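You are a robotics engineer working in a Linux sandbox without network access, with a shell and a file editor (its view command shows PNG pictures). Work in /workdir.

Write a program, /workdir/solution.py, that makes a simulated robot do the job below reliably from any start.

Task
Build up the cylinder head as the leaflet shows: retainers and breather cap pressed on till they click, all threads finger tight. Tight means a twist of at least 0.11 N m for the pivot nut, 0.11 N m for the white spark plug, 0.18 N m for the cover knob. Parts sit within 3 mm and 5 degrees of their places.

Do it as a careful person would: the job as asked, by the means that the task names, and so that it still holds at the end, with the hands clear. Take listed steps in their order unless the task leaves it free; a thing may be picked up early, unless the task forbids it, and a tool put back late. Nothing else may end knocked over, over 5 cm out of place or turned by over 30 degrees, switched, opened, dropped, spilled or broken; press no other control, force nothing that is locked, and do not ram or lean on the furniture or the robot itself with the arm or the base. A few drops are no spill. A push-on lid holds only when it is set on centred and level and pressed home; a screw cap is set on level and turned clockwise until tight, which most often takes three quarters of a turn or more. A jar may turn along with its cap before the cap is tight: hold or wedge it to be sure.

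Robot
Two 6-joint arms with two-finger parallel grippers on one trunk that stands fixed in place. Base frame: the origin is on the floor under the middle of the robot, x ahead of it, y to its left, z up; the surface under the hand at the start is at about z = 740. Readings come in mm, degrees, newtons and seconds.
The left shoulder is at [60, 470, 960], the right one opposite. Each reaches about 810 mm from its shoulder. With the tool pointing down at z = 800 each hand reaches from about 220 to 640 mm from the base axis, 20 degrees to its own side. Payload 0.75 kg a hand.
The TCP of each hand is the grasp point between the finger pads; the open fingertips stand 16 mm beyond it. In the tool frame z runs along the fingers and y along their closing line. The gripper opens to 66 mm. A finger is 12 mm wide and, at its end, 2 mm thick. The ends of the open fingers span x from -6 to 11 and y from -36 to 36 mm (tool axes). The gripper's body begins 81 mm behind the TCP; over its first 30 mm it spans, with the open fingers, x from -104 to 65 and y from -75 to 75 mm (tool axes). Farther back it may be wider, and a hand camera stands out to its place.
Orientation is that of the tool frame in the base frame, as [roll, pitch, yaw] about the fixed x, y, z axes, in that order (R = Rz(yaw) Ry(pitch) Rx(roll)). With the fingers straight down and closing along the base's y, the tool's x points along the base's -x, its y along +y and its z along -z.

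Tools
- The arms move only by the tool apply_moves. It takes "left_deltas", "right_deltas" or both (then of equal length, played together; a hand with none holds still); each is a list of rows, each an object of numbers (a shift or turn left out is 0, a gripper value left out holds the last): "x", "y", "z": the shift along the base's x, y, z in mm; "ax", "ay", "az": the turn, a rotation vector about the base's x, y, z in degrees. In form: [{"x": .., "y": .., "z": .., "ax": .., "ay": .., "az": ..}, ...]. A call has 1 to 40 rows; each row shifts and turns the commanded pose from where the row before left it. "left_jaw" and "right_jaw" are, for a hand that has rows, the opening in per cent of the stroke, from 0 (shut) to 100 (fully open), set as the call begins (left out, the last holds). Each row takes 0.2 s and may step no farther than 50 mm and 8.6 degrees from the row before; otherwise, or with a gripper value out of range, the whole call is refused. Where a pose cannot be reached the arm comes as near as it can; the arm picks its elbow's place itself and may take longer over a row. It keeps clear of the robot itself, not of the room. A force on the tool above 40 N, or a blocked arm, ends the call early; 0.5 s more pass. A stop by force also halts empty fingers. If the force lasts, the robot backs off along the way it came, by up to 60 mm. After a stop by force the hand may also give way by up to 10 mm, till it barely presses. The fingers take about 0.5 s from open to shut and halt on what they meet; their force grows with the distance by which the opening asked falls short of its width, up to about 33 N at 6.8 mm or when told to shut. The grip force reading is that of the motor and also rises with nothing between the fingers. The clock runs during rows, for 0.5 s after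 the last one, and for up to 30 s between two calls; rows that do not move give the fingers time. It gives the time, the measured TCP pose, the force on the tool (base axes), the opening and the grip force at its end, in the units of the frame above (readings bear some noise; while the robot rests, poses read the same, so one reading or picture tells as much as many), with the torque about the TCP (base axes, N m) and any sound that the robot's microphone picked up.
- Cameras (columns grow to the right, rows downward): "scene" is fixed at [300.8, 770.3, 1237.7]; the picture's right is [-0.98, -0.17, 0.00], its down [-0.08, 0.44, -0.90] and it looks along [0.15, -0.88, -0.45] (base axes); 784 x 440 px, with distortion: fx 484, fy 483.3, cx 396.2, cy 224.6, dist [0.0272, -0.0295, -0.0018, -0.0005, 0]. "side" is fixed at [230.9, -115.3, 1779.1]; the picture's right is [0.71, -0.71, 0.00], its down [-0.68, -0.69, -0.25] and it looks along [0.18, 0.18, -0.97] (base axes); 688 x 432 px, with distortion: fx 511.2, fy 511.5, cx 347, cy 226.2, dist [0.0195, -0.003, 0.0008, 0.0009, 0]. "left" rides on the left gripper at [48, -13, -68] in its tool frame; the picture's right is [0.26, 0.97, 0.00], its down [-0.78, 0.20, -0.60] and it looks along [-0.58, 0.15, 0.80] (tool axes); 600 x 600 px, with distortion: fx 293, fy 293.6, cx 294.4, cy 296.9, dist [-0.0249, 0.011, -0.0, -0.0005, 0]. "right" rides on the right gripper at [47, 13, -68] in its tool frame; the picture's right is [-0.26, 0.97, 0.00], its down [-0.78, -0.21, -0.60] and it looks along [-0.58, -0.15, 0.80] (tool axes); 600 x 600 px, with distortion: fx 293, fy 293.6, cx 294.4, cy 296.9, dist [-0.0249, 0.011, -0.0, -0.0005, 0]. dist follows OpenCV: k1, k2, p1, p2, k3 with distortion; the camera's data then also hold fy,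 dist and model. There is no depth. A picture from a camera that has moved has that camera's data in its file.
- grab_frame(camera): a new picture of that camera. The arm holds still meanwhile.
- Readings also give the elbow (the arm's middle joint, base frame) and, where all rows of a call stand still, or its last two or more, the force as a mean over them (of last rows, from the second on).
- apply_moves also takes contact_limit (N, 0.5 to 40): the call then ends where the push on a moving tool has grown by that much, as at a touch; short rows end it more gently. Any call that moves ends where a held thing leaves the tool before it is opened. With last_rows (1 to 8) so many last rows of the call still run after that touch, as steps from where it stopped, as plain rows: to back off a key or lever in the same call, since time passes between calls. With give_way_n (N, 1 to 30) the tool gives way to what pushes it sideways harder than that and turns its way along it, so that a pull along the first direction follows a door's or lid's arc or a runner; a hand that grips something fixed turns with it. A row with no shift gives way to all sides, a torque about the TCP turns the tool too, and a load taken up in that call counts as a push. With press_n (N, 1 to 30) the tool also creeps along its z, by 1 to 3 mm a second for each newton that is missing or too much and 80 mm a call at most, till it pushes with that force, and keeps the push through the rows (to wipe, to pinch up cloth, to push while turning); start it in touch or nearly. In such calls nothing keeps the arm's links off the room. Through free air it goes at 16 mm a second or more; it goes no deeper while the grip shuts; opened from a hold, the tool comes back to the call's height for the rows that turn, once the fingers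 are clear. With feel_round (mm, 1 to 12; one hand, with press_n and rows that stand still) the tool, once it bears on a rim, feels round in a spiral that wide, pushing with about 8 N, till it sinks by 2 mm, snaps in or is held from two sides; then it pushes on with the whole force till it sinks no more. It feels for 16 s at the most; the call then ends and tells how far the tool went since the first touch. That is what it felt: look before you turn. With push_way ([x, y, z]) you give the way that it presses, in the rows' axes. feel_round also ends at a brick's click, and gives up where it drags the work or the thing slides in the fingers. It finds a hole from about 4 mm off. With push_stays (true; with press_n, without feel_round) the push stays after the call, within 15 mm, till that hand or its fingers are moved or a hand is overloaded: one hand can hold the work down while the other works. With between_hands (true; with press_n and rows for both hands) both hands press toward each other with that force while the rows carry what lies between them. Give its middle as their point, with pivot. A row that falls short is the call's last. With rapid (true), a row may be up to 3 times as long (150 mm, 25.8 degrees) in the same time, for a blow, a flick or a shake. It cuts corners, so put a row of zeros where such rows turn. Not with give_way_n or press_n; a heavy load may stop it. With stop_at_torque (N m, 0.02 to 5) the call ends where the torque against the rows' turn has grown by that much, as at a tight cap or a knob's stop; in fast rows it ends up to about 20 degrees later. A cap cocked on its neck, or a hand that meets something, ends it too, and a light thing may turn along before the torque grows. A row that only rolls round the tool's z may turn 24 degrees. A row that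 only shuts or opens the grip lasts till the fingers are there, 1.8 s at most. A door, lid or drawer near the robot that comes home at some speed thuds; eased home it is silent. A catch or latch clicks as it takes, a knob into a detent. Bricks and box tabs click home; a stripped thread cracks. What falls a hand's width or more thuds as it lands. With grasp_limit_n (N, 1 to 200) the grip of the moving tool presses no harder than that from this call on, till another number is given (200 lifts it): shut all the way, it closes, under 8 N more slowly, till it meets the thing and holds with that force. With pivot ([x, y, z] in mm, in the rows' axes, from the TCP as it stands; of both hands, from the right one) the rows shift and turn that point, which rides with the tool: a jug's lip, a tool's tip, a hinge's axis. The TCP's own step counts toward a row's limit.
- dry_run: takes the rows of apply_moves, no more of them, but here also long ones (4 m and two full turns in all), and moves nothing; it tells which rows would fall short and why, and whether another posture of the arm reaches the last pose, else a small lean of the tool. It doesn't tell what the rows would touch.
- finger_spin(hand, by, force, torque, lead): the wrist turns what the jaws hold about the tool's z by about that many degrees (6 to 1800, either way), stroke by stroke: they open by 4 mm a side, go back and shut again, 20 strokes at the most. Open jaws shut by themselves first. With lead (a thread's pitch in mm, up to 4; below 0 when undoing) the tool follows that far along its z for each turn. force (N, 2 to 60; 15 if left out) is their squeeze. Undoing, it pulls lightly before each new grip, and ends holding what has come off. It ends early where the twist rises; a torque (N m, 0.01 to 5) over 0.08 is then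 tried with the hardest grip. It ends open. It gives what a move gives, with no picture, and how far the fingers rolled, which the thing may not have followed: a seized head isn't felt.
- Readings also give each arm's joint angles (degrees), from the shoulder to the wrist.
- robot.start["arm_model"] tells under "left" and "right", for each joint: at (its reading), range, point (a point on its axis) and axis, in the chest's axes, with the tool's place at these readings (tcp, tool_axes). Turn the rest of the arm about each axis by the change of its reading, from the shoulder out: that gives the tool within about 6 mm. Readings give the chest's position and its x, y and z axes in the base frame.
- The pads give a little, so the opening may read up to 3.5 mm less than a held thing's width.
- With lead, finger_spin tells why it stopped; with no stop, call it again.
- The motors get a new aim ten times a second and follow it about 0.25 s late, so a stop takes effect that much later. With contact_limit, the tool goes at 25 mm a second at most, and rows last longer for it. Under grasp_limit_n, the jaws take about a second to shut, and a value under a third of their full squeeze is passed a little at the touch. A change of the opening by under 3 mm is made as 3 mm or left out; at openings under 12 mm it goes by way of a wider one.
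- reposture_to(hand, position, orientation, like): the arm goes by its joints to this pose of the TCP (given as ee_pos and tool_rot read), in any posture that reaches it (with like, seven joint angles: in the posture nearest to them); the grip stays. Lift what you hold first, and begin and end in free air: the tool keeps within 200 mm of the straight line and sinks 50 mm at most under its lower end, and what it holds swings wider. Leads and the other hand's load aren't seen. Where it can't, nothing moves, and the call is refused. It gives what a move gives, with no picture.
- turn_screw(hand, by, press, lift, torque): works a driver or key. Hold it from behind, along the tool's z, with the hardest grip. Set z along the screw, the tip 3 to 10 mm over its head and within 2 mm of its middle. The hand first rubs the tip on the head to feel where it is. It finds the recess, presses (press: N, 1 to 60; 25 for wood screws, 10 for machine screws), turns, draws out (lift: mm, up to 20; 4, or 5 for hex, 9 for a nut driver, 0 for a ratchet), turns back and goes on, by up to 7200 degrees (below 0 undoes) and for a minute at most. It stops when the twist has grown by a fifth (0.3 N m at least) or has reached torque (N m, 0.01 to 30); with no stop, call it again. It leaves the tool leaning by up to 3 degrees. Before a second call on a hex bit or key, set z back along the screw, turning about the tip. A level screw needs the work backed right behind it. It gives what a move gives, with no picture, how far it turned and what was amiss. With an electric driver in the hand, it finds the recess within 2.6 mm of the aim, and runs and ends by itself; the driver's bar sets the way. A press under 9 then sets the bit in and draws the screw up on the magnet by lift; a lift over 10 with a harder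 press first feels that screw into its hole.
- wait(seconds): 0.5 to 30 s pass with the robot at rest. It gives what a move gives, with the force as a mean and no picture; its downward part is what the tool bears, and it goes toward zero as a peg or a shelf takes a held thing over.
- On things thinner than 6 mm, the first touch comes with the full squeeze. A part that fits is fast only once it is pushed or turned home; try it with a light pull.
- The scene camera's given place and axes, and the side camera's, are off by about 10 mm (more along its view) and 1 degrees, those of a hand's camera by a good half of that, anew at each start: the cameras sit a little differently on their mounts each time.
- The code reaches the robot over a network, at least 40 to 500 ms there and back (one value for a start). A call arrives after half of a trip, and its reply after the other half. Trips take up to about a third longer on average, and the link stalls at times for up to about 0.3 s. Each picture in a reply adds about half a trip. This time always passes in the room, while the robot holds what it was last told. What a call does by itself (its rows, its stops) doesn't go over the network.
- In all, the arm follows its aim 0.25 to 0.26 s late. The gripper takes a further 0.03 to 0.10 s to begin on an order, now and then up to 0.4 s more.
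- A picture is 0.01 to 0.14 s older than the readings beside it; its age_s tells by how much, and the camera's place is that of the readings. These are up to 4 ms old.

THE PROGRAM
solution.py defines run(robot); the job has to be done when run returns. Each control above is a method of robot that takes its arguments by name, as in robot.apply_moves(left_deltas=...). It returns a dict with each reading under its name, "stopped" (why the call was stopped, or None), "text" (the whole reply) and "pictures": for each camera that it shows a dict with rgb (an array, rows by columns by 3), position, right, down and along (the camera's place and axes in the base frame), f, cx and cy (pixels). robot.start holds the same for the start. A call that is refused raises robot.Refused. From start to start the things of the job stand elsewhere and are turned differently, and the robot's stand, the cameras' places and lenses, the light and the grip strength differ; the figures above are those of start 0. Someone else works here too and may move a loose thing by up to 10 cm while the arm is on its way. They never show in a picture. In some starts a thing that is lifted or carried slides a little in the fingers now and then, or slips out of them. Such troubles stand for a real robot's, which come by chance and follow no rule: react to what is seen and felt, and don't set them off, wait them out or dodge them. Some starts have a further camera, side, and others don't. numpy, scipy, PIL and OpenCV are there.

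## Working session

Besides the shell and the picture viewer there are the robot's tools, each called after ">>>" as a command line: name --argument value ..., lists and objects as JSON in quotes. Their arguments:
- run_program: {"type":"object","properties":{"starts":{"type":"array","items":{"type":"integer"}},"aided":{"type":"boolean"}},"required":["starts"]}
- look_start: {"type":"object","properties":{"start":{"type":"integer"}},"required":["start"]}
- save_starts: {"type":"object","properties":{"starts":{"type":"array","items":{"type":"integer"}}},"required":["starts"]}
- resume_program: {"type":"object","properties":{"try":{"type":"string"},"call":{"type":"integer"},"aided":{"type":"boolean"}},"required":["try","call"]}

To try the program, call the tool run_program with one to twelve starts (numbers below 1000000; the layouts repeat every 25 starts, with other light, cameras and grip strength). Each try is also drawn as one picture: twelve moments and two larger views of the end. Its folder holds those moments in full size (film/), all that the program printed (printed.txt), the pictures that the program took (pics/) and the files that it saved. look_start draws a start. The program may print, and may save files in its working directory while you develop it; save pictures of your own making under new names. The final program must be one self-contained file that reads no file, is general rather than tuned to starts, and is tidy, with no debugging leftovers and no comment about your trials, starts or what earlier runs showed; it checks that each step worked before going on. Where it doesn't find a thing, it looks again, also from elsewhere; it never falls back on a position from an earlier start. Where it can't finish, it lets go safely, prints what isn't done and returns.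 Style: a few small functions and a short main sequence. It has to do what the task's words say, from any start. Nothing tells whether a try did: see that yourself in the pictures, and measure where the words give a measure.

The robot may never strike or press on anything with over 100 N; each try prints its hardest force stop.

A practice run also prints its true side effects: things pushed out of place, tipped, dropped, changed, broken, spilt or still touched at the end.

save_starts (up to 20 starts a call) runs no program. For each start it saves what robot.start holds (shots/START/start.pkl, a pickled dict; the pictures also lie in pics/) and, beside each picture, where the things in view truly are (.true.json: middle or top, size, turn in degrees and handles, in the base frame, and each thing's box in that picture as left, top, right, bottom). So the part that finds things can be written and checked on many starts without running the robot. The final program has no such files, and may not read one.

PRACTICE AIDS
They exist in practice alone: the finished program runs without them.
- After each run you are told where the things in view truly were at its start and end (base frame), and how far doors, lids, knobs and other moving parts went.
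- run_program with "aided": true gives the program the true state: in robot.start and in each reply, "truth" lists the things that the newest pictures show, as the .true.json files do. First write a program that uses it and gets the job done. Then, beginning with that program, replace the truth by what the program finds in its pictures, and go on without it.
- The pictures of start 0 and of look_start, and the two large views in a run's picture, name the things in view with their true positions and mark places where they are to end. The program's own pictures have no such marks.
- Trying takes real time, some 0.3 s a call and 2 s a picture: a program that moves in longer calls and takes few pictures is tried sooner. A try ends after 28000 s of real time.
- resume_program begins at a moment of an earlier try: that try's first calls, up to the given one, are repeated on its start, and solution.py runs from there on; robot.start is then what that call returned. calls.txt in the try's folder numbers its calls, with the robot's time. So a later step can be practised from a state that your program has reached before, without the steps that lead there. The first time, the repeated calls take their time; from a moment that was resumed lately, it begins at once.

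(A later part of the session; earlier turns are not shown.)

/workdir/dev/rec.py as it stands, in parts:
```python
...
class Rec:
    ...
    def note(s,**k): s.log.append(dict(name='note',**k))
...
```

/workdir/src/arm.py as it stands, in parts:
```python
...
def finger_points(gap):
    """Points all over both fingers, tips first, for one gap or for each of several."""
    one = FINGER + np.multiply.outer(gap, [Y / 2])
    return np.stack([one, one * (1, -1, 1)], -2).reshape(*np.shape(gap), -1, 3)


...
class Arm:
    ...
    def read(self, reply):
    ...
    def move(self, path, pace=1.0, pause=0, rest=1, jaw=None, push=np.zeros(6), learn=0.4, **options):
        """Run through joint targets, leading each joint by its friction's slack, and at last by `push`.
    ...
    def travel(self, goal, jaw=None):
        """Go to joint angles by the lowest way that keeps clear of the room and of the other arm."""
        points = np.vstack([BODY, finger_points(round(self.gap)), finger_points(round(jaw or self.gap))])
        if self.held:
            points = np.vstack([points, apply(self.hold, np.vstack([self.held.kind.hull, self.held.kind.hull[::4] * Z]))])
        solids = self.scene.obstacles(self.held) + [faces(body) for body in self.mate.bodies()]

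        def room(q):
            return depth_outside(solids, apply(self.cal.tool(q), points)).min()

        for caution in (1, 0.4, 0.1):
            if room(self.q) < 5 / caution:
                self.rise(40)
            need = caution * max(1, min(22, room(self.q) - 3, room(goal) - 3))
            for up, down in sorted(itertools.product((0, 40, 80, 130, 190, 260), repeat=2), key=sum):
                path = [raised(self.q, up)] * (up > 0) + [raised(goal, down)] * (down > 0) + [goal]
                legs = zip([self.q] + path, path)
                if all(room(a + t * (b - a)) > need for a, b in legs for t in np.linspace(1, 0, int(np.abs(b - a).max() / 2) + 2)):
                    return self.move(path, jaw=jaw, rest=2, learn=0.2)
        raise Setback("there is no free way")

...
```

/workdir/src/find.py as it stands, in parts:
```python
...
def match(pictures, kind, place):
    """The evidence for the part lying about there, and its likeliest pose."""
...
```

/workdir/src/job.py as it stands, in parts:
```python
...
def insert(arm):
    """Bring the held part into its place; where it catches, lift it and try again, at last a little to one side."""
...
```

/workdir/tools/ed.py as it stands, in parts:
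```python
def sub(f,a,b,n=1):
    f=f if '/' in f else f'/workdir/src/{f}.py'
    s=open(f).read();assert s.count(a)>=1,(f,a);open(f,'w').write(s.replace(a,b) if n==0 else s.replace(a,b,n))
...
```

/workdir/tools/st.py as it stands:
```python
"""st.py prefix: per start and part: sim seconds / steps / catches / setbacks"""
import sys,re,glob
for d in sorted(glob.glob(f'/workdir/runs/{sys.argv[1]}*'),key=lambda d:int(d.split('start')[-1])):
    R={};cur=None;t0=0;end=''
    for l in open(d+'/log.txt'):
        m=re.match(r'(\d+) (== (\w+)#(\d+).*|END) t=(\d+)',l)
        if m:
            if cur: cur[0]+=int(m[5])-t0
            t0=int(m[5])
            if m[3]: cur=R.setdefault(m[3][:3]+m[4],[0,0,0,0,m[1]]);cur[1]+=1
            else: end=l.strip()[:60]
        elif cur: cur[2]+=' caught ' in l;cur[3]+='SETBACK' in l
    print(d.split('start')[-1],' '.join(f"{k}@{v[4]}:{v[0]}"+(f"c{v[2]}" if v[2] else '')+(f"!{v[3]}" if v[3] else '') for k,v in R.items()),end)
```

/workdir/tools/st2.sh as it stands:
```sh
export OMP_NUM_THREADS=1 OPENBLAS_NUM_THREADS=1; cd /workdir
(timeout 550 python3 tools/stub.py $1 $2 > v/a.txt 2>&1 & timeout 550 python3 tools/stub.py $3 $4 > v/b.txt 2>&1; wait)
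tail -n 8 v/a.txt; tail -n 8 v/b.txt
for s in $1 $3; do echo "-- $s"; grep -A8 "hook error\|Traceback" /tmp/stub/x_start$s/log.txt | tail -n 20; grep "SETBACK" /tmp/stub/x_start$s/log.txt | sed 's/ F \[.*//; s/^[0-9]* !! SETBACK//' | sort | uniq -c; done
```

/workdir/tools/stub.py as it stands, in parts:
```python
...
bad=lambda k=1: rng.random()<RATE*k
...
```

```bash
cd /workdir && cat src/geom.py src/sight.py
```

```text
import copy
import itertools
from collections import Counter, namedtuple
from contextlib import suppress
from dataclasses import dataclass
from functools import cache, cached_property

import cv2
import numpy as np
from numpy.linalg import inv, norm
from scipy.optimize import LinearConstraint, least_squares, milp
from scipy.spatial import ConvexHull
from scipy.spatial.transform import Rotation

# ---------------------------------------------------------------- geometry

X, Y, Z = np.eye(3)


def unit(v):
    return np.asarray(v, float) / (norm(v, axis=-1, keepdims=True) + 1e-12)


def turn(degrees):
    """Rotation matrix of a rotation vector."""
    return cv2.Rodrigues(np.radians(np.asarray(degrees, float)))[0]


def turn_vector(rotation):
    return np.degrees(cv2.Rodrigues(np.ascontiguousarray(rotation[:3, :3]))[0].ravel())


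def angle(a, b):
    return np.degrees(np.arccos(np.clip(unit(a) @ unit(b), -1, 1)))


def bearing(v):
    return np.degrees(np.arctan2(v[1], v[0]))


def pose(place=(0, 0, 0), rotation=np.eye(3)):
    frame = np.eye(4)
    frame[:3, :3], frame[:3, 3] = rotation, place
    return frame


def nudge(x):
    return pose(x[:3], turn(x[3:6]))


def apply(frame, points):
    return np.asarray(points, float) @ frame[:3, :3].T + frame[:3, 3]


def apply_each(frames, points):
    return points @ frames[:, :3, :3].transpose(0, 2, 1) + frames[:, None, :3, 3]


def lifted(frame, height, way=Z):
    return pose(height * way) @ frame


def about(point, degrees):
    """The motion that turns round a point."""
    return pose(point, turn(degrees)) @ pose(-np.asarray(point, float))


def ring(radius, z, centre=(0, 0), sides=24):
    t = np.arange(sides) * 2 * np.pi / sides
    return np.c_[centre[0] + radius * np.cos(t), centre[1] + radius * np.sin(t), np.full(sides, z)]


def plate(size, radius, z, centre=(0, 0)):
    """Corners of a rectangle with rounded corners."""
    steps = np.linspace(0, 90, 5 if radius else 1)
    t = np.radians(np.concatenate([steps + 90 * k for k in range(4)]))
    corners = np.repeat([(1, 1), (-1, 1), (-1, -1), (1, -1)], len(steps), 0)
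    xy = centre + corners * (np.array(size) / 2 - radius) + radius * np.c_[np.cos(t), np.sin(t)]
    return np.c_[xy, np.full(len(t), z)]


def prism(outline, top):
    return np.vstack([outline, outline * (1, 1, 0) + top * Z])


def post(radius, bottom, top, centre=(0, 0), sides=24):
    return prism(ring(radius, bottom, centre, sides), top)


def band(outer, inner, top):
    """A flat loop as convex pieces."""
    pairs = zip(outer, inner, np.roll(outer, 1, 0), np.roll(inner, 1, 0))
    return [prism(np.array(corners), top) for corners in pairs]


def faces(corners):
    """Bounding planes of the convex hull."""
    return np.unique(ConvexHull(corners).equations.round(5), axis=0)


def depth_outside(solids, points):
    """How far each point is, at the least, from the nearest solid; negative inside."""
    return np.min([(points @ s[:, :3].T + s[:, 3]).max(-1) for s in solids], 0)


def entry(solid, eye, rays):
    """After how many of its lengths each ray enters the solid."""
    rate = rays @ solid[:, :3].T
    t = -(solid[:, :3] @ eye + solid[:, 3]) / np.where(rate == 0, 1e-9, rate)
    enter, leave = np.where(rate < 0, t, 0).max(1), np.where(rate >= 0, t, np.inf).min(1)
    return np.where(enter < leave, enter, np.inf)


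def behind(solid, eye, points):
    """Which points the solid hides from the eye."""
    return entry(solid, eye, points - eye) < 1.0002


def moved(solids, frame):
    back = inv(frame)
    return [solid @ back for solid in solids]


def scatter(triangles, area):
    """About one point for each `area` of the triangles, with the number of its triangle."""
    total = np.cumsum(norm(np.cross(*(triangles[:, 1:] - triangles[:, :1]).transpose(1, 0, 2)), axis=1) / 2)
    for n, i in enumerate(np.searchsorted(total, np.arange(area / 2, total[-1], area))):
        a, b = sorted((n * 0.7549 % 1, n * 0.5698 % 1))
        yield i, (a, b - a, 1 - b) @ triangles[i]


class Shape:
    """Convex solids with rims and printed lines on them, sampled along their edges."""

    SMOOTH, SHARP, PRINTED = range(3)

    def __init__(self, solids, rims=(), prints=(), lines=(), step=2.0):
        self.bodies, self.solids = solids, [faces(corners) for corners in solids]
        self.corners = np.vstack([*solids, *lines])
        self.step, rows, skin = step, [], []
        for owner, corners in enumerate(solids):
            hull = ConvexHull(corners)
            skin += [np.r_[p, hull.equations[i, :3], owner] for i, p in scatter(corners[hull.simplices], 2 * step ** 2)]
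            for i, k in itertools.product(range(len(hull.simplices)), range(3)):
                j = hull.neighbors[i, k]
                n1, n2 = hull.equations[[i, j], :3]
                if i < j and n1 @ n2 < 0.9999:
                    ends = corners[np.delete(hull.simplices[i], k)]
                    rows += self._sample(*ends, n1, n2, n1 @ n2 < 0.8, owner)
        for kind, loops in ((self.SHARP, rims), (self.PRINTED, prints)):
            for loop in loops:
                up = unit(np.cross(loop[1] - loop[0], loop[2] - loop[1]))
                for a, b in zip(loop, np.roll(loop, -1, 0)):
                    rows += self._sample(a + 0.1 * up, b + 0.1 * up, up, up, kind, -1)
        for a, b in lines:
            rows += self._sample(a, b, Z, -Z, self.SHARP, -1)
        self.rows, self.skin = (self._bare(np.array(found)) for found in (rows, skin))

    def _sample(self, a, b, n1, n2, kind, owner):
        count = max(1, round(norm(b - a) / self.step))
        return [np.r_[a + (b - a) * (k + 0.5) / count, unit(b - a), n1, n2, kind, norm(b - a) / count, owner] for k in range(count)]

    def _bare(self, rows):
        """Leave out what lies within or against another of the solids."""
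        for owner, solid in enumerate(self.solids):
            rows = rows[(rows[:, -1] == owner) | (depth_outside([solid], rows[:, :3]) > 0.01)] if len(rows) else rows
        return rows

    def _unhidden(self, rows, eye):
        for owner, solid in enumerate(self.solids):
            rows = rows[(rows[:, -1] == owner) | ~behind(solid, eye, rows[:, :3])]
        return rows

    def edges(self, eye):
        """Points, directions and kinds of the edges that show from the eye."""
        rows = self.rows
        f1, f2 = (((eye - rows[:, :3]) * rows[:, k:k + 3]).sum(1) > 0 for k in (6, 9))
        rows = self._unhidden(rows[(f1 != f2) | (f1 & (rows[:, 12] != self.SMOOTH))], eye)
        return rows[:, :3], rows[:, 3:6], rows[:, 12] == self.PRINTED

    def surface(self, eye):
        """Points of the surface that shows from the eye, the area that each shows, and its solid."""
        rows = self._unhidden(self.skin[((eye - self.skin[:, :3]) * self.skin[:, 3:6]).sum(1) > 0], eye)
        return rows[:, :3], 2 * self.step ** 2 * (unit(eye - rows[:, :3]) * rows[:, 3:6]).sum(1), rows[:, 6].astype(int)


HOOK = [lambda *a: None]  # dev
note = lambda *a: HOOK[0](*a)  # dev
from geom import *

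# ---------------------------------------------------------------- pictures

BINS = 8


class Picture:
    """A camera frame. `blind` holds the solids that block its view, in its own frame, and `hands` those of the robot."""

    def __init__(self, data):
        self.rgb = np.ascontiguousarray(data["rgb"])
        self.focal = np.array([data["f"], data.get("fy", data["f"])])
        self.centre = np.array([data["cx"], data["cy"]])
        self.dist = np.array(data.get("dist", np.zeros(5)), float)
        u, _, v = np.linalg.svd(np.c_[data["right"], data["down"], data["along"]])
        self.pose = pose(data["position"], u @ v)
        self.blind, self.hands = [], []

    def pixels(self, points):
        """Pixels of points given in the camera's frame."""
        xy = np.clip(points[..., :2] / np.maximum(points[..., 2:], 1), -1.8, 1.8)
        x, y = xy[..., :1], xy[..., 1:]
        k1, k2, p1, p2, k3 = self.dist
        r = x * x + y * y
        skew = np.concatenate([2 * p1 * x * y + p2 * (r + 2 * x * x), p1 * (r + 2 * y * y) + 2 * p2 * x * y], -1)
        return (xy * (1 + r * (k1 + r * (k2 + r * k3))) + skew) * self.focal + self.centre

    def shows(self, points):
        uv = self.pixels(points)
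        seen = (points[:, 2] > 15) & (uv > 4).all(1) & (uv < np.array(self.rgb.shape[1::-1]) - 5).all(1)
        for solid in self.blind:
            seen[seen] = ~behind(solid, np.zeros(3), points[seen])
        return seen

    def outline(self, shape, frame):
        """The visible edges of a shape that stands at `frame` before the camera."""
        points, ways, printed = shape.edges(inv(frame)[:3, 3])
        seen = self.shows(apply(frame, points))
        points, ways = points[seen], ways[seen]
        uv = self.pixels(apply(frame, points))
        along = unit(self.pixels(apply(frame, points + 0.1 * ways)) - uv)
        return points, uv, along, printed[seen]

    def repainted(self, rgb):
        other = copy.copy(self)
        other.__dict__ = {name: value for name, value in vars(self).items() if name not in ("tone", "chamfer")}
        other.rgb = rgb
        return other

    @cached_property
    def tone(self):
        return 16 * np.sqrt(cv2.GaussianBlur(self.rgb.astype(np.float32), (0, 0), 0.8) + 4)

    @cached_property
    def chamfer(self):
        """For each direction, the distance from every pixel to the nearest edge that runs that way."""
        smooth = cv2.GaussianBlur(self.tone, (0, 0), 0.7)
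        dx, dy = (cv2.Sobel(smooth, cv2.CV_16S, *d) for d in ((1, 0), (0, 1)))
        size = np.hypot(dx, dy)
        low = max(14.0, 3 * float(np.median(size.max(2))))
        edge = cv2.Canny(dx, dy, low, 1.5 * low, L2gradient=True) > 0
        slope = np.take_along_axis(np.arctan2(dx, -dy), size.argmax(2)[..., None], 2)[..., 0] * BINS / np.pi
        off = [np.abs((slope - k + BINS / 2) % BINS - BINS / 2) for k in range(BINS)]
        return np.array([cv2.distanceTransform(np.uint8(~edge | (o > 0.9)), cv2.DIST_L2, 3).clip(0, 999) for o in off], np.float16)

    def misfit(self, uv, along):
        """Distance from each pixel to an edge of the given direction."""
        way = np.rint(np.arctan2(along[:, 1], along[:, 0]) * BINS / np.pi).astype(int) % BINS
        u, v = (np.clip(np.rint(uv[..., k]).astype(int), 0, self.rgb.shape[1 - k] - 1) for k in (0, 1))
        return np.float32(self.chamfer[way, v, u])

    def crossings(self, uv, along, printed, window):
        """Offsets and strengths of the four clearest edges on a line across each point."""
        s = np.arange(-window - 3, window + 3.1, 0.5)
        line = uv[:, None] + s[:, None] * (along @ [[0, -1], [1, 0]])[:, None]
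        tone = sum(sample(self.tone, line + k * along[:, None]) for k in (-1, 0, 1)) / 3
        step = norm(tone[:, 8:-4] - tone[:, 4:-8], axis=2) / 3.4
        white = cv2.GaussianBlur(tone[..., 0] + tone[..., 2], (7, 1), 1.2)
        left, mid, right = white[:, :-12], white[:, 6:-6], white[:, 12:]
        ridge = np.where(mid - np.maximum(left, right) > 4, (2 * mid - left - right) / 8, 0)
        r = np.where(printed[:, None], ridge, step)
        peaks = np.where((r[:, 1:-1] > r[:, :-2]) & (r[:, 1:-1] >= r[:, 2:]) & (r[:, 1:-1] > 2), r[:, 1:-1], 0)
        i = np.argsort(-peaks, 1)[:, :4]
        a, b, c = (np.take_along_axis(r, i + k, 1) for k in range(3))
        shift = np.clip((a - c) / (2 * np.minimum(a - 2 * b + c, -1e-6)), -0.5, 0.5)
        return s[i + 7] + shift / 2, np.minimum(np.take_along_axis(peaks, i, 1) / 12, 1)

    def support(self, shape, frame):
        """For each point of the shape's outline, how well it lies on an edge."""
        _, uv, along, printed = self.outline(shape, frame)
        offset, strength = self.crossings(uv, along, printed, 2) if len(uv) else np.zeros((2, 0, 1))
        return (np.sqrt(strength) * np.exp(-offset ** 2 / 2)).max(1)


def sample(image, uv):
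    return cv2.remap(image, np.float32(uv), None, cv2.INTER_LINEAR, borderMode=cv2.BORDER_REPLICATE)


def linearise(views, place, x):
    """For each view the visible edge points, and how they move in the picture with x."""
    frames = [place(x + 1e-3 * e) for e in np.eye(len(x))]
    for k, ((picture, shape), frame) in enumerate(zip(views, place(x))):
        points, uv, along, printed = picture.outline(shape, frame)
        if len(points):
            rate = np.stack([picture.pixels(apply(f[k], points)) - uv for f in frames], -1) / 1e-3
            yield picture, uv, along, printed, rate


def search(views, place, x, scales, seed=0):
    """Annealed random search for the x that lays the shapes' edges on the pictures' edges."""
    rng, cloud = np.random.default_rng(seed), None
    found = list(linearise(views, place, x))
    for scale in scales:
        if cloud is None:
            cloud = rng.normal(size=(6000, len(x)))
        else:
            cloud = cloud[rng.integers(len(cloud), size=(3, 2000))]
            cloud = cloud[0] + (cloud[1] - cloud[2]) * rng.uniform(0, 0.7, (2000, 1)) ** 2
        cost = (cloud ** 2).sum(1) / 400
        for picture, uv, along, _, rate in found:
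            few = slice(None, None, 1 + len(uv) // 250)
            guess = uv[few] + np.einsum("pij,nj->npi", rate[few], cloud - x)
            cost += np.minimum(picture.misfit(guess, along[few]) / scale, 1).mean(1) / len(found)
        cloud = cloud[np.argsort(cost)[:120]]
    return cloud[0]


def fit(views, place, x, windows):
    """Fit x, which is standard normal beforehand, so that each (picture, shape) agrees at place(x).

    Returns x, its information matrix and the share of the edges that were found.
    """
    information, share = np.eye(len(x)), 0
    for window in windows:
        sigma, rows = max(0.7, 0.3 * window), []
        for picture, uv, along, printed, rate in linearise(views, place, x):
            across = np.einsum("pi,pij->pj", along @ [[0, -1], [1, 0]], rate)
            rows.append((across, *picture.crossings(uv, along, printed, window)))
        if not rows:
            break
        rate, offset, strength = (np.vstack(column) for column in zip(*rows))
        step = np.zeros(len(x))
        for _ in range(8):
            error = offset - (rate @ step)[:, None]
            weight = strength * np.exp(-0.5 * (error / sigma) ** 2)
            weight /= weight.sum(1, keepdims=True) + 0.1
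            gain = rate.T / (2 * sigma) ** 2
            information = gain * weight.sum(1) @ rate + np.eye(len(x))
            step += np.linalg.solve(information, gain @ (weight * error).sum(1) - x - step)
        x, share = x + step, (weight.sum(1) > 0.4).mean()
    return x, information, share
```

```bash
cd /workdir && cp -r src v/src_ctx16 && time sh tools/st2.sh 25 0.1 33 0.3
```

```text
not done ['nut', 'nut', 'plug', 'gasket', 'cover', 'knob', 'cap']
1159 END t=1893 real=181 not done: ['nut', 'nut', 'plug', 'gasket', 'cover', 'knob', 'cap']
-- 25
      1  arm the rocker arm does not lie as was thought
      1  arm the rocker arm is not under the hand
     29  nut the fingers have slid off
      1  nut the force on the tool passed its limit
      1  plug the fingers have slid off
      5  plug there is no free way
      1  retainer the force on the tool passed its limit
      1  retainer the spring retainer does not lie as was thought
      1  spring the force on the tool passed its limit
-- 33
      1  arm the fingers did not close on the rocker arm
      4  arm the force on the tool passed its limit
      2  arm the rocker arm does not lie as was thought
      1  nut the fingers did not close on the pivot nut
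      1  nut the fingers have slid off
      7  nut the force on the tool passed its limit
      4  nut the pivot nut can't be put there as it is held
     13  nut the pivot nut does not lie as was thought
      1  nut the pivot nut is not to be seen
      3  nut the pivot nut is not under the hand
      1  retainer the fingers did not close on the spring retainer
      2  retainer the force on the tool passed its limit
      2  retainer the spring retainer does not click
      1  retainer the spring retainer is not under the hand
      2  rod the force on the tool passed its limit
      1  rod the push rod does not lie as was thought
      1  spring the fingers did not close on the valve spring
      4  spring the force on the tool passed its limit
      3  spring the valve spring does not lie as was thought
real	9m10.071s
user	11m54.844s
sys	0m6.508s
```

```bash
cd /workdir && cat tools/stub.py; grep -n "SETBACK\|twist\|stroke" /tmp/stub/x_start25/log.txt | sed -n 1,30p | cut -c1-220; tail -5 /tmp/stub/x_start33/log.txt | cut -c1-200
```

```text
"""stub.py S [fail rate]: run the dev harness on a kinematic stand-in with faked sight, to catch slips in the code"""
import sys,os; sys.path[:0]=['/workdir/tools','/workdir/dev']
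import p1,harness,job,find,arm as armmod,kin,plan
from harness import *
S=int(sys.argv[1]);RATE=float(sys.argv[2]) if len(sys.argv)>2 else 0;L=S%25;rng=np.random.default_rng(S)
os.makedirs(f'/tmp/stub/x_start{S}',exist_ok=True);os.chdir(f'/tmp/stub/x_start{S}')
ARMS,SCENE,H=p1.team_for(L);START=pickle.load(open(f'/workdir/shots/{L}/start.pkl','rb'))
bad=lambda k=1: rng.random()<RATE*k
class Fake:
    class Refused(Exception): pass
    def __init__(s):
        s.start=START;s.t=0;s.sh={a.side:a.shoulder for a in ARMS};s.gap={a.side:66. for a in ARMS};s.cmd={};s.q={};s.width=0
        for h in s.sh:
            r,p,y=START[h+'_tool_rot'];s.cmd[h]=pose(START[h+'_ee_pos']-s.sh[h],turn(y*Z)@turn(p*Y)@turn(r*X));s.q[h]=inverse(s.cmd[h])
    def reply(s,stop=None,heard=None):
        r=dict(stopped=stop,heard=heard,time_s=s.t,text='')
        for h,q in s.q.items():
            T=forward(q);r[h+'_ee_pos']=T[:3,3]+s.sh[h];r[h+'_tool_rot']=Rotation.from_matrix(T[:3,:3]).as_euler('xyz',degrees=True)
            r[h+'_joint angles']=list(np.insert(q*((-1,1,1,-1,1,-1) if h=='left' else 1),2,0));r[h+'_finger_gap']=s.gap[h];r[h+'_gripper_force']=0;r[h+'_force']=r[h+'_wrist_torque']=[0,0,0]
        return r
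    def settle(s,h):
        q=inverse(s.cmd[h]);q=q-sag(q);d=q-s.q[h];s.q[h]=np.clip(s.q[h]+np.sign(d)*np.maximum(np.abs(d)-SLACK,0),*LIMITS.T)
    def reposture_to(s,hand,position,orientation,like):
        s.cmd[hand]=pose(position-s.sh[hand],Rotation.from_euler('xyz',orientation,degrees=True).as_matrix());s.settle(hand);s.t+=1.5;return s.reply()
    def wait(s,seconds): return s.reply()
    def apply_moves(s,**k):
        h='left' if 'left_deltas' in k else 'right';rows=k[h+'_deltas'];assert 1<=len(rows)<=40;m=3 if k.get('rapid') else 1;stop=heard=None
        for r in rows:
            v=np.array([r.get(c,0) for c in('x','y','z','ax','ay','az')])
            if norm(v[:3])>50*m or norm(v[3:])>8.6*m: print('REFUSED',v);raise s.Refused('row too long')
        fr=sys._getframe();names=[]
        while fr: names.append(fr.f_code.co_name);loc=fr;s.__dict__.setdefault('F',{})[fr.f_code.co_name]=fr.f_locals;fr=fr.f_back
        if h+'_jaw' in k:
            g=k[h+'_jaw']*.66;a=next(a for a in W.team.arms if a.side==h) if W.team else None
            s.gap[h]=g if g>0 else (0 if bad() else s.F['take']['grasp'].width-1) if 'take' in names else s.gap[h] if a and a.held else 8 if 'draw_board' in names else 0
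        if 'stop_at_torque' in k and 'tighten' in names and (s.F['tighten']['part'].pose-s.F['tighten']['part'].goal)[2,3]<.1: rows=rows[:5];stop='the torque grew by the amount asked'
        if 'press' in names and s.F['press'].get('force',0)>=17 and 'rise' not in names and 'relax' not in names and not bad(3): heard='snap'
        stuck='bites' in names and 'before' in s.F['bites'] and not bad(4)
        if bad(.1): rows=rows[:len(rows)//2];stop='the force on the tool passed its limit'
        for r in rows:
            v=np.array([r.get(c,0) for c in('x','y','z','ax','ay','az')]);s.cmd[h]=pose(s.cmd[h][:3,3]+v[:3],turn(v[3:])@s.cmd[h][:3,:3]);stuck or s.settle(h)
        s.t+=.2*len(rows)+.7;return s.reply(stop,heard)
    def grab_frame(s,camera):
        d=dict(START['pictures'][camera])
        if camera in s.q:
            T=pose(s.sh[camera])@forward(s.q[camera])@next(a.mount for a in ARMS if a.side==camera);d.update(position=T[:3,3],right=T[:3,0],down=T[:3,1],along=T[:3,2])
        s.t+=.5;return dict(pictures={camera:d},stopped=None)
def patch(name,f):
    for m in(job,find,armmod,plan,harness):
        if hasattr(m,name): setattr(m,name,f)
patch('find_board',lambda p:pose(H))
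patch('refit',lambda kind,frame,*a,**k:(frame@pose(rotation=turn(4*Z*(kind is ROCKER and bad(2)))),.2 if bad(.3) else .85))
patch('track',lambda kind,frame,*a,**k:(lifted(frame,6),.6,True) if bad(.4) else (frame,.85,False))
Calibration.learn=lambda *a,**k:.9
def place_leaflet(s,p):
    if not s.leaflet_found: s.stand,s.leaflet_found=SCENE.stand,True
def locate(s,parts,*a,**k):
    for p in parts:
        n=s.parts.index(p);f=SCENE.parts[n].pose
        if p.kind is ROD and f is SCENE.parts[n].holder: f=resting(ROD,np.array([[-130.,100]]),LYING[None])[0][0]
        p.lose()
        if not bad() and f is not None: p.pose=settled(p.kind,f) if f is not SCENE.parts[n].pose else f
Scene.place_leaflet,Scene.locate,Scene.shows=place_leaflet,locate,lambda *a:not bad()
def hk(tag,*a):
    if tag=='aside': SCENE.parts[W.team.scene.parts.index(a[0])].pose=settled(a[0].kind,a[0].pose)
    harness.hook(tag,*a)
HOOK[0]=hk
W.H=H;harness.run(Fake());print(open('log.txt').read().splitlines()[-1])
53:84 !! SETBACK spring the force on the tool passed its limit F [0, 0, 0] T [0, 0, 0] gap 31.0   
91:144 !! SETBACK retainer the spring retainer does not lie as was thought F [0, 0, 0] T [0, 0, 0] gap 66.0   
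106:168 !! SETBACK retainer the force on the tool passed its limit F [0, 0, 0] T [0, 0, 0] gap 33.0   
175:288 !! SETBACK arm the rocker arm is not under the hand F [0, 0, 0] T [0, 0, 0] gap 31.752907383310156   
193:318 !! SETBACK arm the rocker arm does not lie as was thought F [0, 0, 0] T [0, 0, 0] gap 66.0   
223:373 !! SETBACK nut the force on the tool passed its limit F [0, 0, 0] T [0, 0, 0] gap 12.5   
227:379  stroke left 120 lean 24 [-51.2  50.   41.5  22.3  79.2 -68.7] [-36.9  50.9  39.9 -22.5  80.6  70.1]
228:388   twist [ 17.9  20.  154.9] roll 70.1 F [0, 0, 0] T [0, 0, 0] gap 0   None
229:388 !! SETBACK nut the fingers have slid off F [0, 0, 0] T [0, 0, 0] gap 0   
231:389  stroke left 120 lean 24 [-51.2  50.   41.5  22.3  79.2 -68.7] [-36.9  50.9  39.9 -22.5  80.6  70.1]
232:398   twist [ 17.9  20.  154.9] roll 70.1 F [0, 0, 0] T [0, 0, 0] gap 0   None
233:398 !! SETBACK nut the fingers have slid off F [0, 0, 0] T [0, 0, 0] gap 0   
235:399  stroke left 120 lean 24 [-51.2  50.   41.5  22.3  79.2 -68.7] [-36.9  50.9  39.9 -22.5  80.6  70.1]
236:408   twist [ 17.9  20.  154.9] roll 70.1 F [0, 0, 0] T [0, 0, 0] gap 0   None
237:408 !! SETBACK nut the fingers have slid off F [0, 0, 0] T [0, 0, 0] gap 0   
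239:409  stroke left 120 lean 24 [-51.2  50.   41.5  22.3  79.2 -68.7] [-36.9  50.9  39.9 -22.5  80.6  70.1]
240:418   twist [ 17.9  20.  154.9] roll 70.1 F [0, 0, 0] T [0, 0, 0] gap 0   None
241:418 !! SETBACK nut the fingers have slid off F [0, 0, 0] T [0, 0, 0] gap 0   
243:419  stroke left 120 lean 24 [-51.2  50.   41.5  22.3  79.2 -68.7] [-36.9  50.9  39.9 -22.5  80.6  70.1]
244:428   twist [ 17.9  20.  154.9] roll 70.1 F [0, 0, 0] T [0, 0, 0] gap 0   None
245:428 !! SETBACK nut the fingers have slid off F [0, 0, 0] T [0, 0, 0] gap 0   
247:429  stroke left 120 lean 24 [-51.2  50.   41.5  22.3  79.2 -68.7] [-36.9  50.9  39.9 -22.5  80.6  70.1]
248:438   twist [ 17.9  20.  154.9] roll 70.1 F [0, 0, 0] T [0, 0, 0] gap 0   None
249:438 !! SETBACK nut the fingers have slid off F [0, 0, 0] T [0, 0, 0] gap 0   
251:439  stroke left 120 lean 24 [-51.2  50.   41.5  22.3  79.2 -68.7] [-36.9  50.9  39.9 -22.5  80.6  70.1]
252:448   twist [ 17.9  20.  154.9] roll 70.1 F [0, 0, 0] T [0, 0, 0] gap 0   None
253:448 !! SETBACK nut the fingers have slid off F [0, 0, 0] T [0, 0, 0] gap 0   
255:449  stroke left 60 lean 12 [-46.1  51.2  36.8   6.2  81.8 -31.5] [-42.   51.5  36.2  -6.5  82.2  33.2]
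256:458   twist [ 17.9  19.9 156. ] roll 33.2 F [0, 0, 0] T [0, 0, 0] gap 0   None
257:458 !! SETBACK nut the fingers have slid off F [0, 0, 0] T [0, 0, 0] gap 0   
1155     nut [  60.3 -332.5    0. ] tilt 0.0 yaw 90 0.00
1155 == nut#9 placed=False t=1883 real=180 cpu=179
1155  plan nut right cost 12 lean 18 w 13.5 gap 28.034368716398536 final True tilt 18
1157 !! SETBACK nut the pivot nut does not lie as was thought F [0, 0, 0] T [0, 0, 0] gap 66.0   
1159 END t=1893 real=181 not done: ['nut', 'nut', 'plug', 'gasket', 'cover', 'knob', 'cap']
```

```bash
cd /workdir && grep -n "plug" /tmp/stub/x_start25/log.txt | tail -n 22 | cut -c1-200; tail -n 4 /tmp/stub/x_start25/log.txt | cut -c1-200;  grep -n "nut" /tmp/stub/x_start33/log.txt | grep "plan\|SETBACK\|aside" | tail -n 42 | cut -c1-150
```

```text
10:24     plug [ 100.7 -120.5   15.4] tilt 100.5 yaw 70 0.00
28:57     plug [ 100.7 -120.5   15.4] tilt 100.5 yaw 70 0.00
359:706 == plug#10 placed=False t=1066 real=92 cpu=91
360:706  plan plug right cost 56 lean -108 w 11.0 gap 23.14901699437495 final False tilt 32
365:717 == plug#10 placed=False t=1086 real=98 cpu=98
371:725 == plug#10 placed=False t=1098 real=101 cpu=100
372:725  plan plug left cost 30 lean -72 w 11.5 gap 23.5 final True tilt 27
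377:735 == plug#10 placed=False t=1118 real=104 cpu=103
386:752 == plug#10 placed=True t=1140 real=106 cpu=105
389:761 !! SETBACK plug the fingers have slid off F [0, 0, 0] T [0, 0, 0] gap 0   
390:762 == plug#10 placed=True t=1164 real=107 cpu=106
392:765 !! SETBACK plug there is no free way F [0, 0, 0] T [0, 0, 0] gap 0   
393:766 == plug#10 placed=True t=1170 real=167 cpu=164
395:766 !! SETBACK plug there is no free way F [0, 0, 0] T [0, 0, 0] gap 0   
396:767 == plug#10 placed=True t=1171 real=250 cpu=246
398:767 !! SETBACK plug there is no free way F [0, 0, 0] T [0, 0, 0] gap 0   
399:768 == plug#10 placed=True t=1173 real=347 cpu=342
401:768 !! SETBACK plug there is no free way F [0, 0, 0] T [0, 0, 0] gap 0   
402:769 == plug#10 placed=True t=1174 real=429 cpu=424
404:769 !! SETBACK plug there is no free way F [0, 0, 0] T [0, 0, 0] gap 0   
405:770 == plug#10 placed=True t=1176 real=507 cpu=501
769  stroke left 240 lean 0 [-50.2  51.6  43.    0.   85.4 -95.1] [-50.8  50.7  44.6   0.   84.6 144.4]
769 !! SETBACK plug there is no free way F [0, 0, 0] T [0, 0, 0] gap 0   
770 == plug#10 placed=True t=1176 real=507 cpu=501
770  stroke left 240 lean 0 [ -50.3   51.3   43.6    0.    85.1 -110.1] [-50.9  50.9  44.2   0.   84.8 129.3]
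405:699  plan nut left cost 19 lean 27 w 13.5 gap 28.25620930582703 final True tilt 27
406:701 !! SETBACK nut the pivot nut does not lie as was thought F [0, 0, 0] T [0, 0, 0] gap 66.0   
411:708  plan nut left cost 14 lean 18 w 13.5 gap 28.034368716398536 final True tilt 18
414:712 !! SETBACK nut the pivot nut is not under the hand F [0, 0, 0] T [0, 0, 0] gap 28.034368716398536   
416:713  plan nut left cost 17 lean 27 w 13.5 gap 28.25620930582703 final True tilt 27
417:716 !! SETBACK nut the pivot nut does not lie as was thought F [0, 0, 0] T [0, 0, 0] gap 66.0   
422:723  plan nut left cost 19 lean 18 w 13.5 gap 28.034368716398536 final True tilt 18
426:729 !! SETBACK nut the pivot nut is not under the hand F [0, 0, 0] T [0, 0, 0] gap 28.034368716398536   
428:730  plan nut left cost 15 lean 18 w 13.5 gap 28.034368716398536 final True tilt 18
432:739 !! SETBACK nut the force on the tool passed its limit F [0, 0, 0] T [0, 0, 0] gap 0   
434:740  plan nut left cost 19 lean 27 w 13.5 gap 28.25620930582703 final True tilt 27
435:743 !! SETBACK nut the pivot nut does not lie as was thought F [0, 0, 0] T [0, 0, 0] gap 66.0   
448:770  plan nut left cost 15 lean 27 w 13.5 gap 28.25620930582703 final True tilt 27
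449:773 !! SETBACK nut the pivot nut does not lie as was thought F [0, 0, 0] T [0, 0, 0] gap 66.0   
454:780  plan nut left cost 22 lean 27 w 13.5 gap 28.25620930582703 final True tilt 27
458:787 !! SETBACK nut the fingers did not close on the pivot nut F [0, 0, 0] T [0, 0, 0] gap 0   
460:788  plan nut left cost 20 lean 27 w 13.5 gap 28.25620930582703 final True tilt 27
496:860 !! SETBACK nut the force on the tool passed its limit F [0, 0, 0] T [0, 0, 0] gap 12.5   
502:875 !! SETBACK nut the fingers have slid off F [0, 0, 0] T [0, 0, 0] gap 0   
504:876  plan nut left cost 26 lean 27 w 13.5 gap 28.25620930582703 final True tilt 27
511:890 !! SETBACK nut the force on the tool passed its limit F [0, 0, 0] T [0, 0, 0] gap 12.5   
529:928 !! SETBACK nut the force on the tool passed its limit F [0, 0, 0] T [0, 0, 0] gap 12.5   
532:934 !! SETBACK nut the pivot nut can't be put there as it is held F [0, 0, 0] T [0, 0, 0] gap 12.5   
535:938 !! SETBACK nut the pivot nut can't be put there as it is held F [0, 0, 0] T [0, 0, 0] gap 12.5   
545:952  plan nut right cost 16 lean 27 w 13.5 gap 28.25620930582703 final True tilt 27
551:964 !! SETBACK nut the force on the tool passed its limit F [0, 0, 0] T [0, 0, 0] gap 12.5   
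586:1028 !! SETBACK nut the force on the tool passed its limit F [0, 0, 0] T [0, 0, 0] gap 12.5   
589:1034 !! SETBACK nut the pivot nut can't be put there as it is held F [0, 0, 0] T [0, 0, 0] gap 12.5   
592:1038 !! SETBACK nut the pivot nut can't be put there as it is held F [0, 0, 0] T [0, 0, 0] gap 12.5   
602:1052  plan nut right cost 6 lean 0 w 13.5 gap 25.6 final True tilt 0
603:1054 !! SETBACK nut the pivot nut does not lie as was thought F [0, 0, 0] T [0, 0, 0] gap 66.0   
608:1061  plan nut right cost 8 lean 0 w 13.5 gap 25.6 final True tilt 0
611:1067 !! SETBACK nut the force on the tool passed its limit F [0, 0, 0] T [0, 0, 0] gap 25.6   
613:1068  plan nut right cost 8 lean 0 w 13.5 gap 25.6 final True tilt 0
614:1071 !! SETBACK nut the pivot nut does not lie as was thought F [0, 0, 0] T [0, 0, 0] gap 66.0   
626:1097  plan nut right cost 16 lean 0 w 13.5 gap 25.6 final True tilt 0
627:1100 !! SETBACK nut the pivot nut does not lie as was thought F [0, 0, 0] T [0, 0, 0] gap 66.0   
638:1126 !! SETBACK nut the pivot nut is not to be seen F [0, 0, 0] T [0, 0, 0] gap 66.0   
648:1146  plan nut right cost 7 lean 0 w 13.5 gap 25.6 final True tilt 0
649:1148 !! SETBACK nut the pivot nut does not lie as was thought F [0, 0, 0] T [0, 0, 0] gap 66.0   
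654:1155  plan nut right cost 12 lean 18 w 13.5 gap 28.034368716398536 final True tilt 18
655:1157 !! SETBACK nut the pivot nut does not lie as was thought F [0, 0, 0] T [0, 0, 0] gap 66.0   
```

```bash
cd /workdir && cat tools/ed.py && python3 - <<'E'
import sys; sys.path.insert(0,'tools')
from ed import *
sub('arm','points = np.vstack([BODY, finger_points(round(self.gap)), finger_points(round(jaw or self.gap))])','points = np.vstack([BODY, finger_points(self.gap if jaw is None else jaw)])')
sub('arm','return self.move(path, jaw=jaw, rest=2, learn=0.2)','return self.move(path, pause=3 * (jaw is not None and abs(jaw - self.gap) > 3), jaw=jaw, rest=2, learn=0.2)')
s=open('tools/stub.py').read()
s=s.replace("8 if 'draw_board' in names else 0","8 if 'draw_board' in names else 13 if 'tighten' in names and not bad(.1) else 0")
open('tools/stub.py','w').write(s)
E
cat > tools/build.py <<'E'
"""build.py [out]: concatenate the modules into one self-contained file"""
import re,sys
HEAD='''"""Builds up the cylinder head, part by part in the leaflet's order.

The arms' readings are rough, so every step is steered by the hand cameras: known shapes are fitted to the
pictures' edges, the board and the head to place the camera, and the parts to take them and put them in.
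Lengths are in mm, angles in degrees.
"""

'''
out=HEAD
for n,m in enumerate('geom sight world kin parts find arm plan job'.split()):
    lines=[l for l in open(f'/workdir/src/{m}.py').read().splitlines() if not l.endswith('# dev') and not re.match(r'from \w+ import \*$',l)]
    out+='\n'.join(lines).strip('\n')+'\n\n\n'
out=re.sub(r'\n{4,}','\n\n\n',out).rstrip('\n')+'\n'
compile(out,'solution.py','exec');assert 'note(' not in out and 'HOOK' not in out
open(sys.argv[1] if len(sys.argv)>1 else '/workdir/v/final.py','w').write(out);print(len(out.splitlines()),'lines',len(out),'bytes')
E
python3 tools/build.py && python3 -m pyflakes v/final.py 2>&1 | head; cat solution.py; (sh tools/st2.sh 25 0.05 33 0.12 > v/st.txt 2>&1 &) ; sleep 400; cat v/st.txt
```

```text
def sub(f,a,b,n=1):
    f=f if '/' in f else f'/workdir/src/{f}.py'
    s=open(f).read();assert s.count(a)>=1,(f,a);open(f,'w').write(s.replace(a,b) if n==0 else s.replace(a,b,n))
def redef(f,name,text):
    """replace a top-level def or a method by name"""
    import re
    f=f if '/' in f else f'/workdir/src/{f}.py'
    L=open(f).read().split('\n');i=next(k for k,l in enumerate(L) if re.match(rf'\s*(def|class) {name}\b',l));ind=len(L[i])-len(L[i].lstrip())
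    j=next((k for k in range(i+1,len(L)) if L[k].strip() and len(L[k])-len(L[k].lstrip())<=ind),len(L))
    while not L[j-1].strip(): j-=1
    if not text:
        while j<len(L) and not L[j].strip(): j+=1
    open(f,'w').write('\n'.join(L[:i]+(text.strip('\n').split('\n') if text else [])+L[j:]))
2281 lines 115407 bytes
python3.13: No module named pyflakes
import sys; sys.path.insert(0,'/workdir/dev')
import os; os.environ["OMP_NUM_THREADS"]=os.environ["OPENBLAS_NUM_THREADS"]="1"
from harness import run
not done []
987 END t=1760 real=106 not done: []
not done []
1172 END t=2097 real=124 not done: []
-- 25
      1  plug the fingers did not close on the spark plug
      1  plug the spark plug does not lie as was thought
-- 33
      1  arm the rocker arm does not lie as was thought
      1  cap the fingers did not close on the breather cap
      2  knob the force on the tool passed its limit
      1  nut the fingers have slid off
      2  nut the force on the tool passed its limit
      1  nut the pivot nut does not lie as was thought
      1  retainer the fingers did not close on the spring retainer
      3  retainer the force on the tool passed its limit
      1  retainer the spring retainer does not lie as was thought
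      1  retainer the spring retainer is not under the hand
      1  rod the push rod does not lie as was thought
      1  spring the valve spring does not lie as was thought
```

```bash
cd /workdir; python3 tools/st.py 027 2>&1 | cut -c1-260 | head -40; for r in runs/027_*; do grep "^[0-9]* ==" $r/log.txt | tail -n 1; ls $r/pics | wc -l; done; (export OMP_NUM_THREADS=1 OPENBLAS_NUM_THREADS=1; timeout 280 python3 tools/p1.py 0 4 8 15 16 > v/pa.txt 2>&1 & timeout 280 python3 tools/p1.py 19 21 22 23 24 > v/pb.txt 2>&1; wait); cat v/pa.txt v/pb.txt
```

```text
101 spr0@57:86 spr1@111:49 ret2@151:76c2 ret3@211:71 rod4@252:101!1 rod5@347:62 arm6@399:93!1 arm7@462:55 nut8@500:312!2 nut9@624:219 plu10@725:146 gas11@806:278c14!2 cov12@1127:48 kno13@1164:318!3 cap14@1324:72 1373 END t=2112 real=4768 not done: []
103 spr0@58:180c2 spr1@174:109c1 ret2@247:84 ret3@289:152!7 rod4@380:65 rod5@430:97c1 arm6@505:55 arm7@535:57 nut8@569:204 nut9@646:207 plu10@721:173 gas11@795:739c15!11 
106 spr0@57:80 spr1@100:47 ret2@143:76c2 ret3@202:55 rod4@249:45 rod5@297:52 arm6@338:47 arm7@375:43 nut8@402:221!2 nut9@512:205 plu10@601:153!1 gas11@673:302c14!8 cov12@1009:53 kno13@1053:315c2!3 cap14@1242:55 1279 END t=1869 real=4068 not done: []
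107 spr0@24:78 spr1@63:193!6 ret2@198:72 ret3@251:63 rod4@295:52 rod5@337:72!1 arm6@395:115!1 arm7@470:71 nut8@523:284c1 nut9@674:292 plu10@791:384!9 gas11@987:411c21!6 
110 spr0@24:96c2 spr1@99:66 ret2@151:66 ret3@200:65 rod4@245:55 rod5@296:74 arm6@353:51 arm7@387:77 nut8@438:388 nut9@658:356 plu10@911:1018!14 gas11@1306:117c14!2 
112 spr0@24:78 spr1@81:53 ret2@134:54 ret3@175:54 rod4@221:43 rod5@267:70c1 arm6@337:52 arm7@378:40 nut8@408:171 nut9@491:173 plu10@575:143 gas11@658:243c14!2 cov12@968:46 kno13@1005:291c4!2 cap14@1226:67 1274 END t=1619 real=3822 not done: []
113 spr0@24:198c2 spr1@158:367c5!2 ret2@440:90 ret3@487:78 rod4@536:65c1 rod5@587:67 arm6@627:54 arm7@655:58 nut8@686:269 nut9@805:525!1 plu10@1036:247 gas11@1147:77 cov12@1201:168!1 kno13@1279:0 
114 spr0@57:117c2 spr1@167:87c1 ret2@271:105!2 ret3@352:72c2 rod4@439:151c4!1 rod5@634:105c3 arm6@765:41 arm7@795:43 nut8@828:178 nut9@921:255!1 plu10@1030:120 gas11@1088:251c15!2 cov12@1396:48c1 kno13@1436:280c14!3 
117 spr0@60:112c2 spr1@159:613c18!7 ret2@881:75 ret3@936:68 rod4@978:32 rod5@1013:78c2 arm6@1102:47 arm7@1133:44 nut8@1163:210 nut9@1247:186 plu10@1319:193!1 gas11@1416:197!5 
118 spr0@24:274c3!1 spr1@200:223c2!2 ret2@342:97c1 ret3@405:1221c14!15 1121 END t=1869 real=3857 not done: ['retainer', 'rod', 'rod
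1363 == cap#14 placed=True t=2090 real=4726 cpu=373
1414
1232 == gasket#11 placed=False t=2273 real=5043 cpu=434
1338
1269 == cap#14 placed=True t=1847 real=4028 cpu=354
1284
1390 == gasket#11 placed=False t=2133 real=4631 cpu=370
1548
1461 == gasket#11 placed=False t=2475 real=5058 cpu=551
1580
1262 == cap#14 placed=True t=1596 real=3784 cpu=300
1356
1279 == knob#13 placed=False t=2318 real=5096 cpu=315
1332
1788 == knob#13 placed=False t=1974 real=5095 cpu=425
2054
1528 == gasket#11 placed=False t=1985 real=4983 cpu=462
1716
1094 == retainer#3 placed=False t=1820 real=3748 cpu=368
1232
0 [505.   0.] spr:l9/18 spr:r10/18 ret:l12/18 p25 ret: !!no hand can take the spring retainer rod:l18/36 rod:l19/45 arm:l38/27~32 arm:l36/0(-140,103,0)>r25/36~10 nut:l13/27 sl60/24 nut:l17/36 sr60/24 plu:r52/117(-183,46,95)>l27/-72 sr120/24 gas:l64/36~10d9 cov:r30/-45~10 kno:r17/-54 sr60/36 cap:r50/108(-50,-319,90)>r36/45~10 p41 27s
4 [ 505. -150.] spr:r9/18 spr:r7/9 ret:r7/9 p9 ret: !!no hand can take the spring retainer rod:r14/36 rod:r23/54 arm:l43/-10~14(-151,153,0)>r8/9 arm:r26/9 nut:l25/0(-160,155,0)>r8/9 sr120/6 nut:r16/36 sr240/0 plu:r48/-90 sr240/0 gas:r20/0d9 cov:r8/-9 kno:r40/117(-20,-343,82)>r18/-54 sr120/6 cap:r57/27(-20,-287,90)>r30/45 p17 20s
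8 [455. -50.] spr:l11/18 spr:r9/18 ret:r7/9 p17 ret: !!no hand can take the spring retainer rod:l17/36 rod:l19/45 arm:l20/36 arm:l47/54~10(-150,57,35)>r13/9 nut:l14/27 sr120/18 nut:l17/36 sr120/6 plu:r25/-72 sr240/0 gas:r22/9d9 cov:r13/18 kno:r29/-90 sr120/18 cap:r50/-81 p25 12s
15 [455. -50.] spr:r8/9 spr:r7/9 ret:l13/18 p17 ret:l16/27 p9 rod:l17/36 rod:l19/45 arm:l21/36 arm:l38/36~10(-151,103,0)>r8/9 nut:l13/27 sr120/18 nut:l17/36 sr120/6 plu:r19/-54 sr240/0 gas:r22/9d9 cov:r11/18 kno: !!no hand can take the cover knob cap:l85/153~10(-170,51,90)>r38/-81 p25 15s
16 [455. -50.] spr:r8/9 spr:r7/9 ret:l49/9~10(-150,95,0)>r8/9 p17 ret:l16/27 p9 rod:l17/36 rod:l19/45 arm:l20/36 arm:l38/54~20 nut:l13/27 sr120/18 nut:l17/36 sr120/6 plu:r44/90(-33,-266,95)>r25/-72 sr240/0 gas:r22/9d9 cov:r13/18 kno:r29/-81 sr120/18 cap:r59/72(10,-287,90)>r29/45 p25 19s
19 [ 455. -250.] spr:r7/0 spr:r7/9 ret:r7/9 p9 ret:r6/0 p9 rod:r7/9 rod:r9/18 arm:r11/0 arm:r88/59~61(-142,206,0)>r8/0 nut:r12/27 sr240/0 nut:r9/18 sr240/0 plu:r44/90(-178,125,95)>r22/-63 sr240/0 gas:r20/0d9 cov:r8/-9 kno:r33/-99 sr240/0 cap:r42/-81 p9 17s
21 [ 405. -100.] spr:r8/9 spr:l26/36~10 ret:l16/27 p9 ret:l26/27 p9 rod:r11/27 rod:r15/36 arm:r17/-9 arm:r19/18 nut:l14/27 sr240/0 nut:l21/45 sr240/0 plu:r17/-45 sr240/0 gas:r20/0d9 cov:r6/9 kno:r28/36 sr240/0 cap:r40/-72 p9 13s
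22 [ 455. -150.] spr:r7/9 spr:r7/9 ret:r13/27 p9 ret:l30/54 p9 rod:r11/27 rod:r15/36 arm:r13/18 arm: !!no hand can take the rocker arm nut:l28/54 sr240/0 nut:r16/36 sr240/0 plu:r68/72~20(-19,-358,95)>r20/-54 sr240/0 gas:r19/0d9 cov:r5/9 kno:r29/45 sr240/0 cap:r32/-72 p9 15s
23 [455.  50.] spr:l7/9 spr:l8/9 ret:l7/0 p9 ret:l8/9 p17 rod:l9/18 rod:l11/18 arm:l9/9 arm:l51/-180(12,270,46)>l50/-180(12,270,46)>l50/-180(12,270,46)>l50/-180(12,270,46)> nut:l8/9 sl120/6 nut:l10/18 sl120/18 plu:r38/99(10,-363,95)>r20/54 sl240/0 gas:l41/45d9 cov:r24/-54 kno:r23/-63 sl120/18 cap:l37/-45 p25 28s
24 [ 455. -150.] spr:r7/0 spr:l99/126~32(-152,194,168)>r7/9 ret:r7/9 p9 ret:r11/18 p9 rod:r11/27 rod:r15/36 arm:r25/1~14 arm:l26/9(-140,103,0)>r7/0 nut:l30/54 sr240/0 nut:l25/0(-110,145,0)>r7/0 sr240/0 plu:r25/-63 sr240/0 gas:r19/0d9 cov:r8/-9 kno:r35/-81 sr240/0 cap:r31/-72 p9 16s
```

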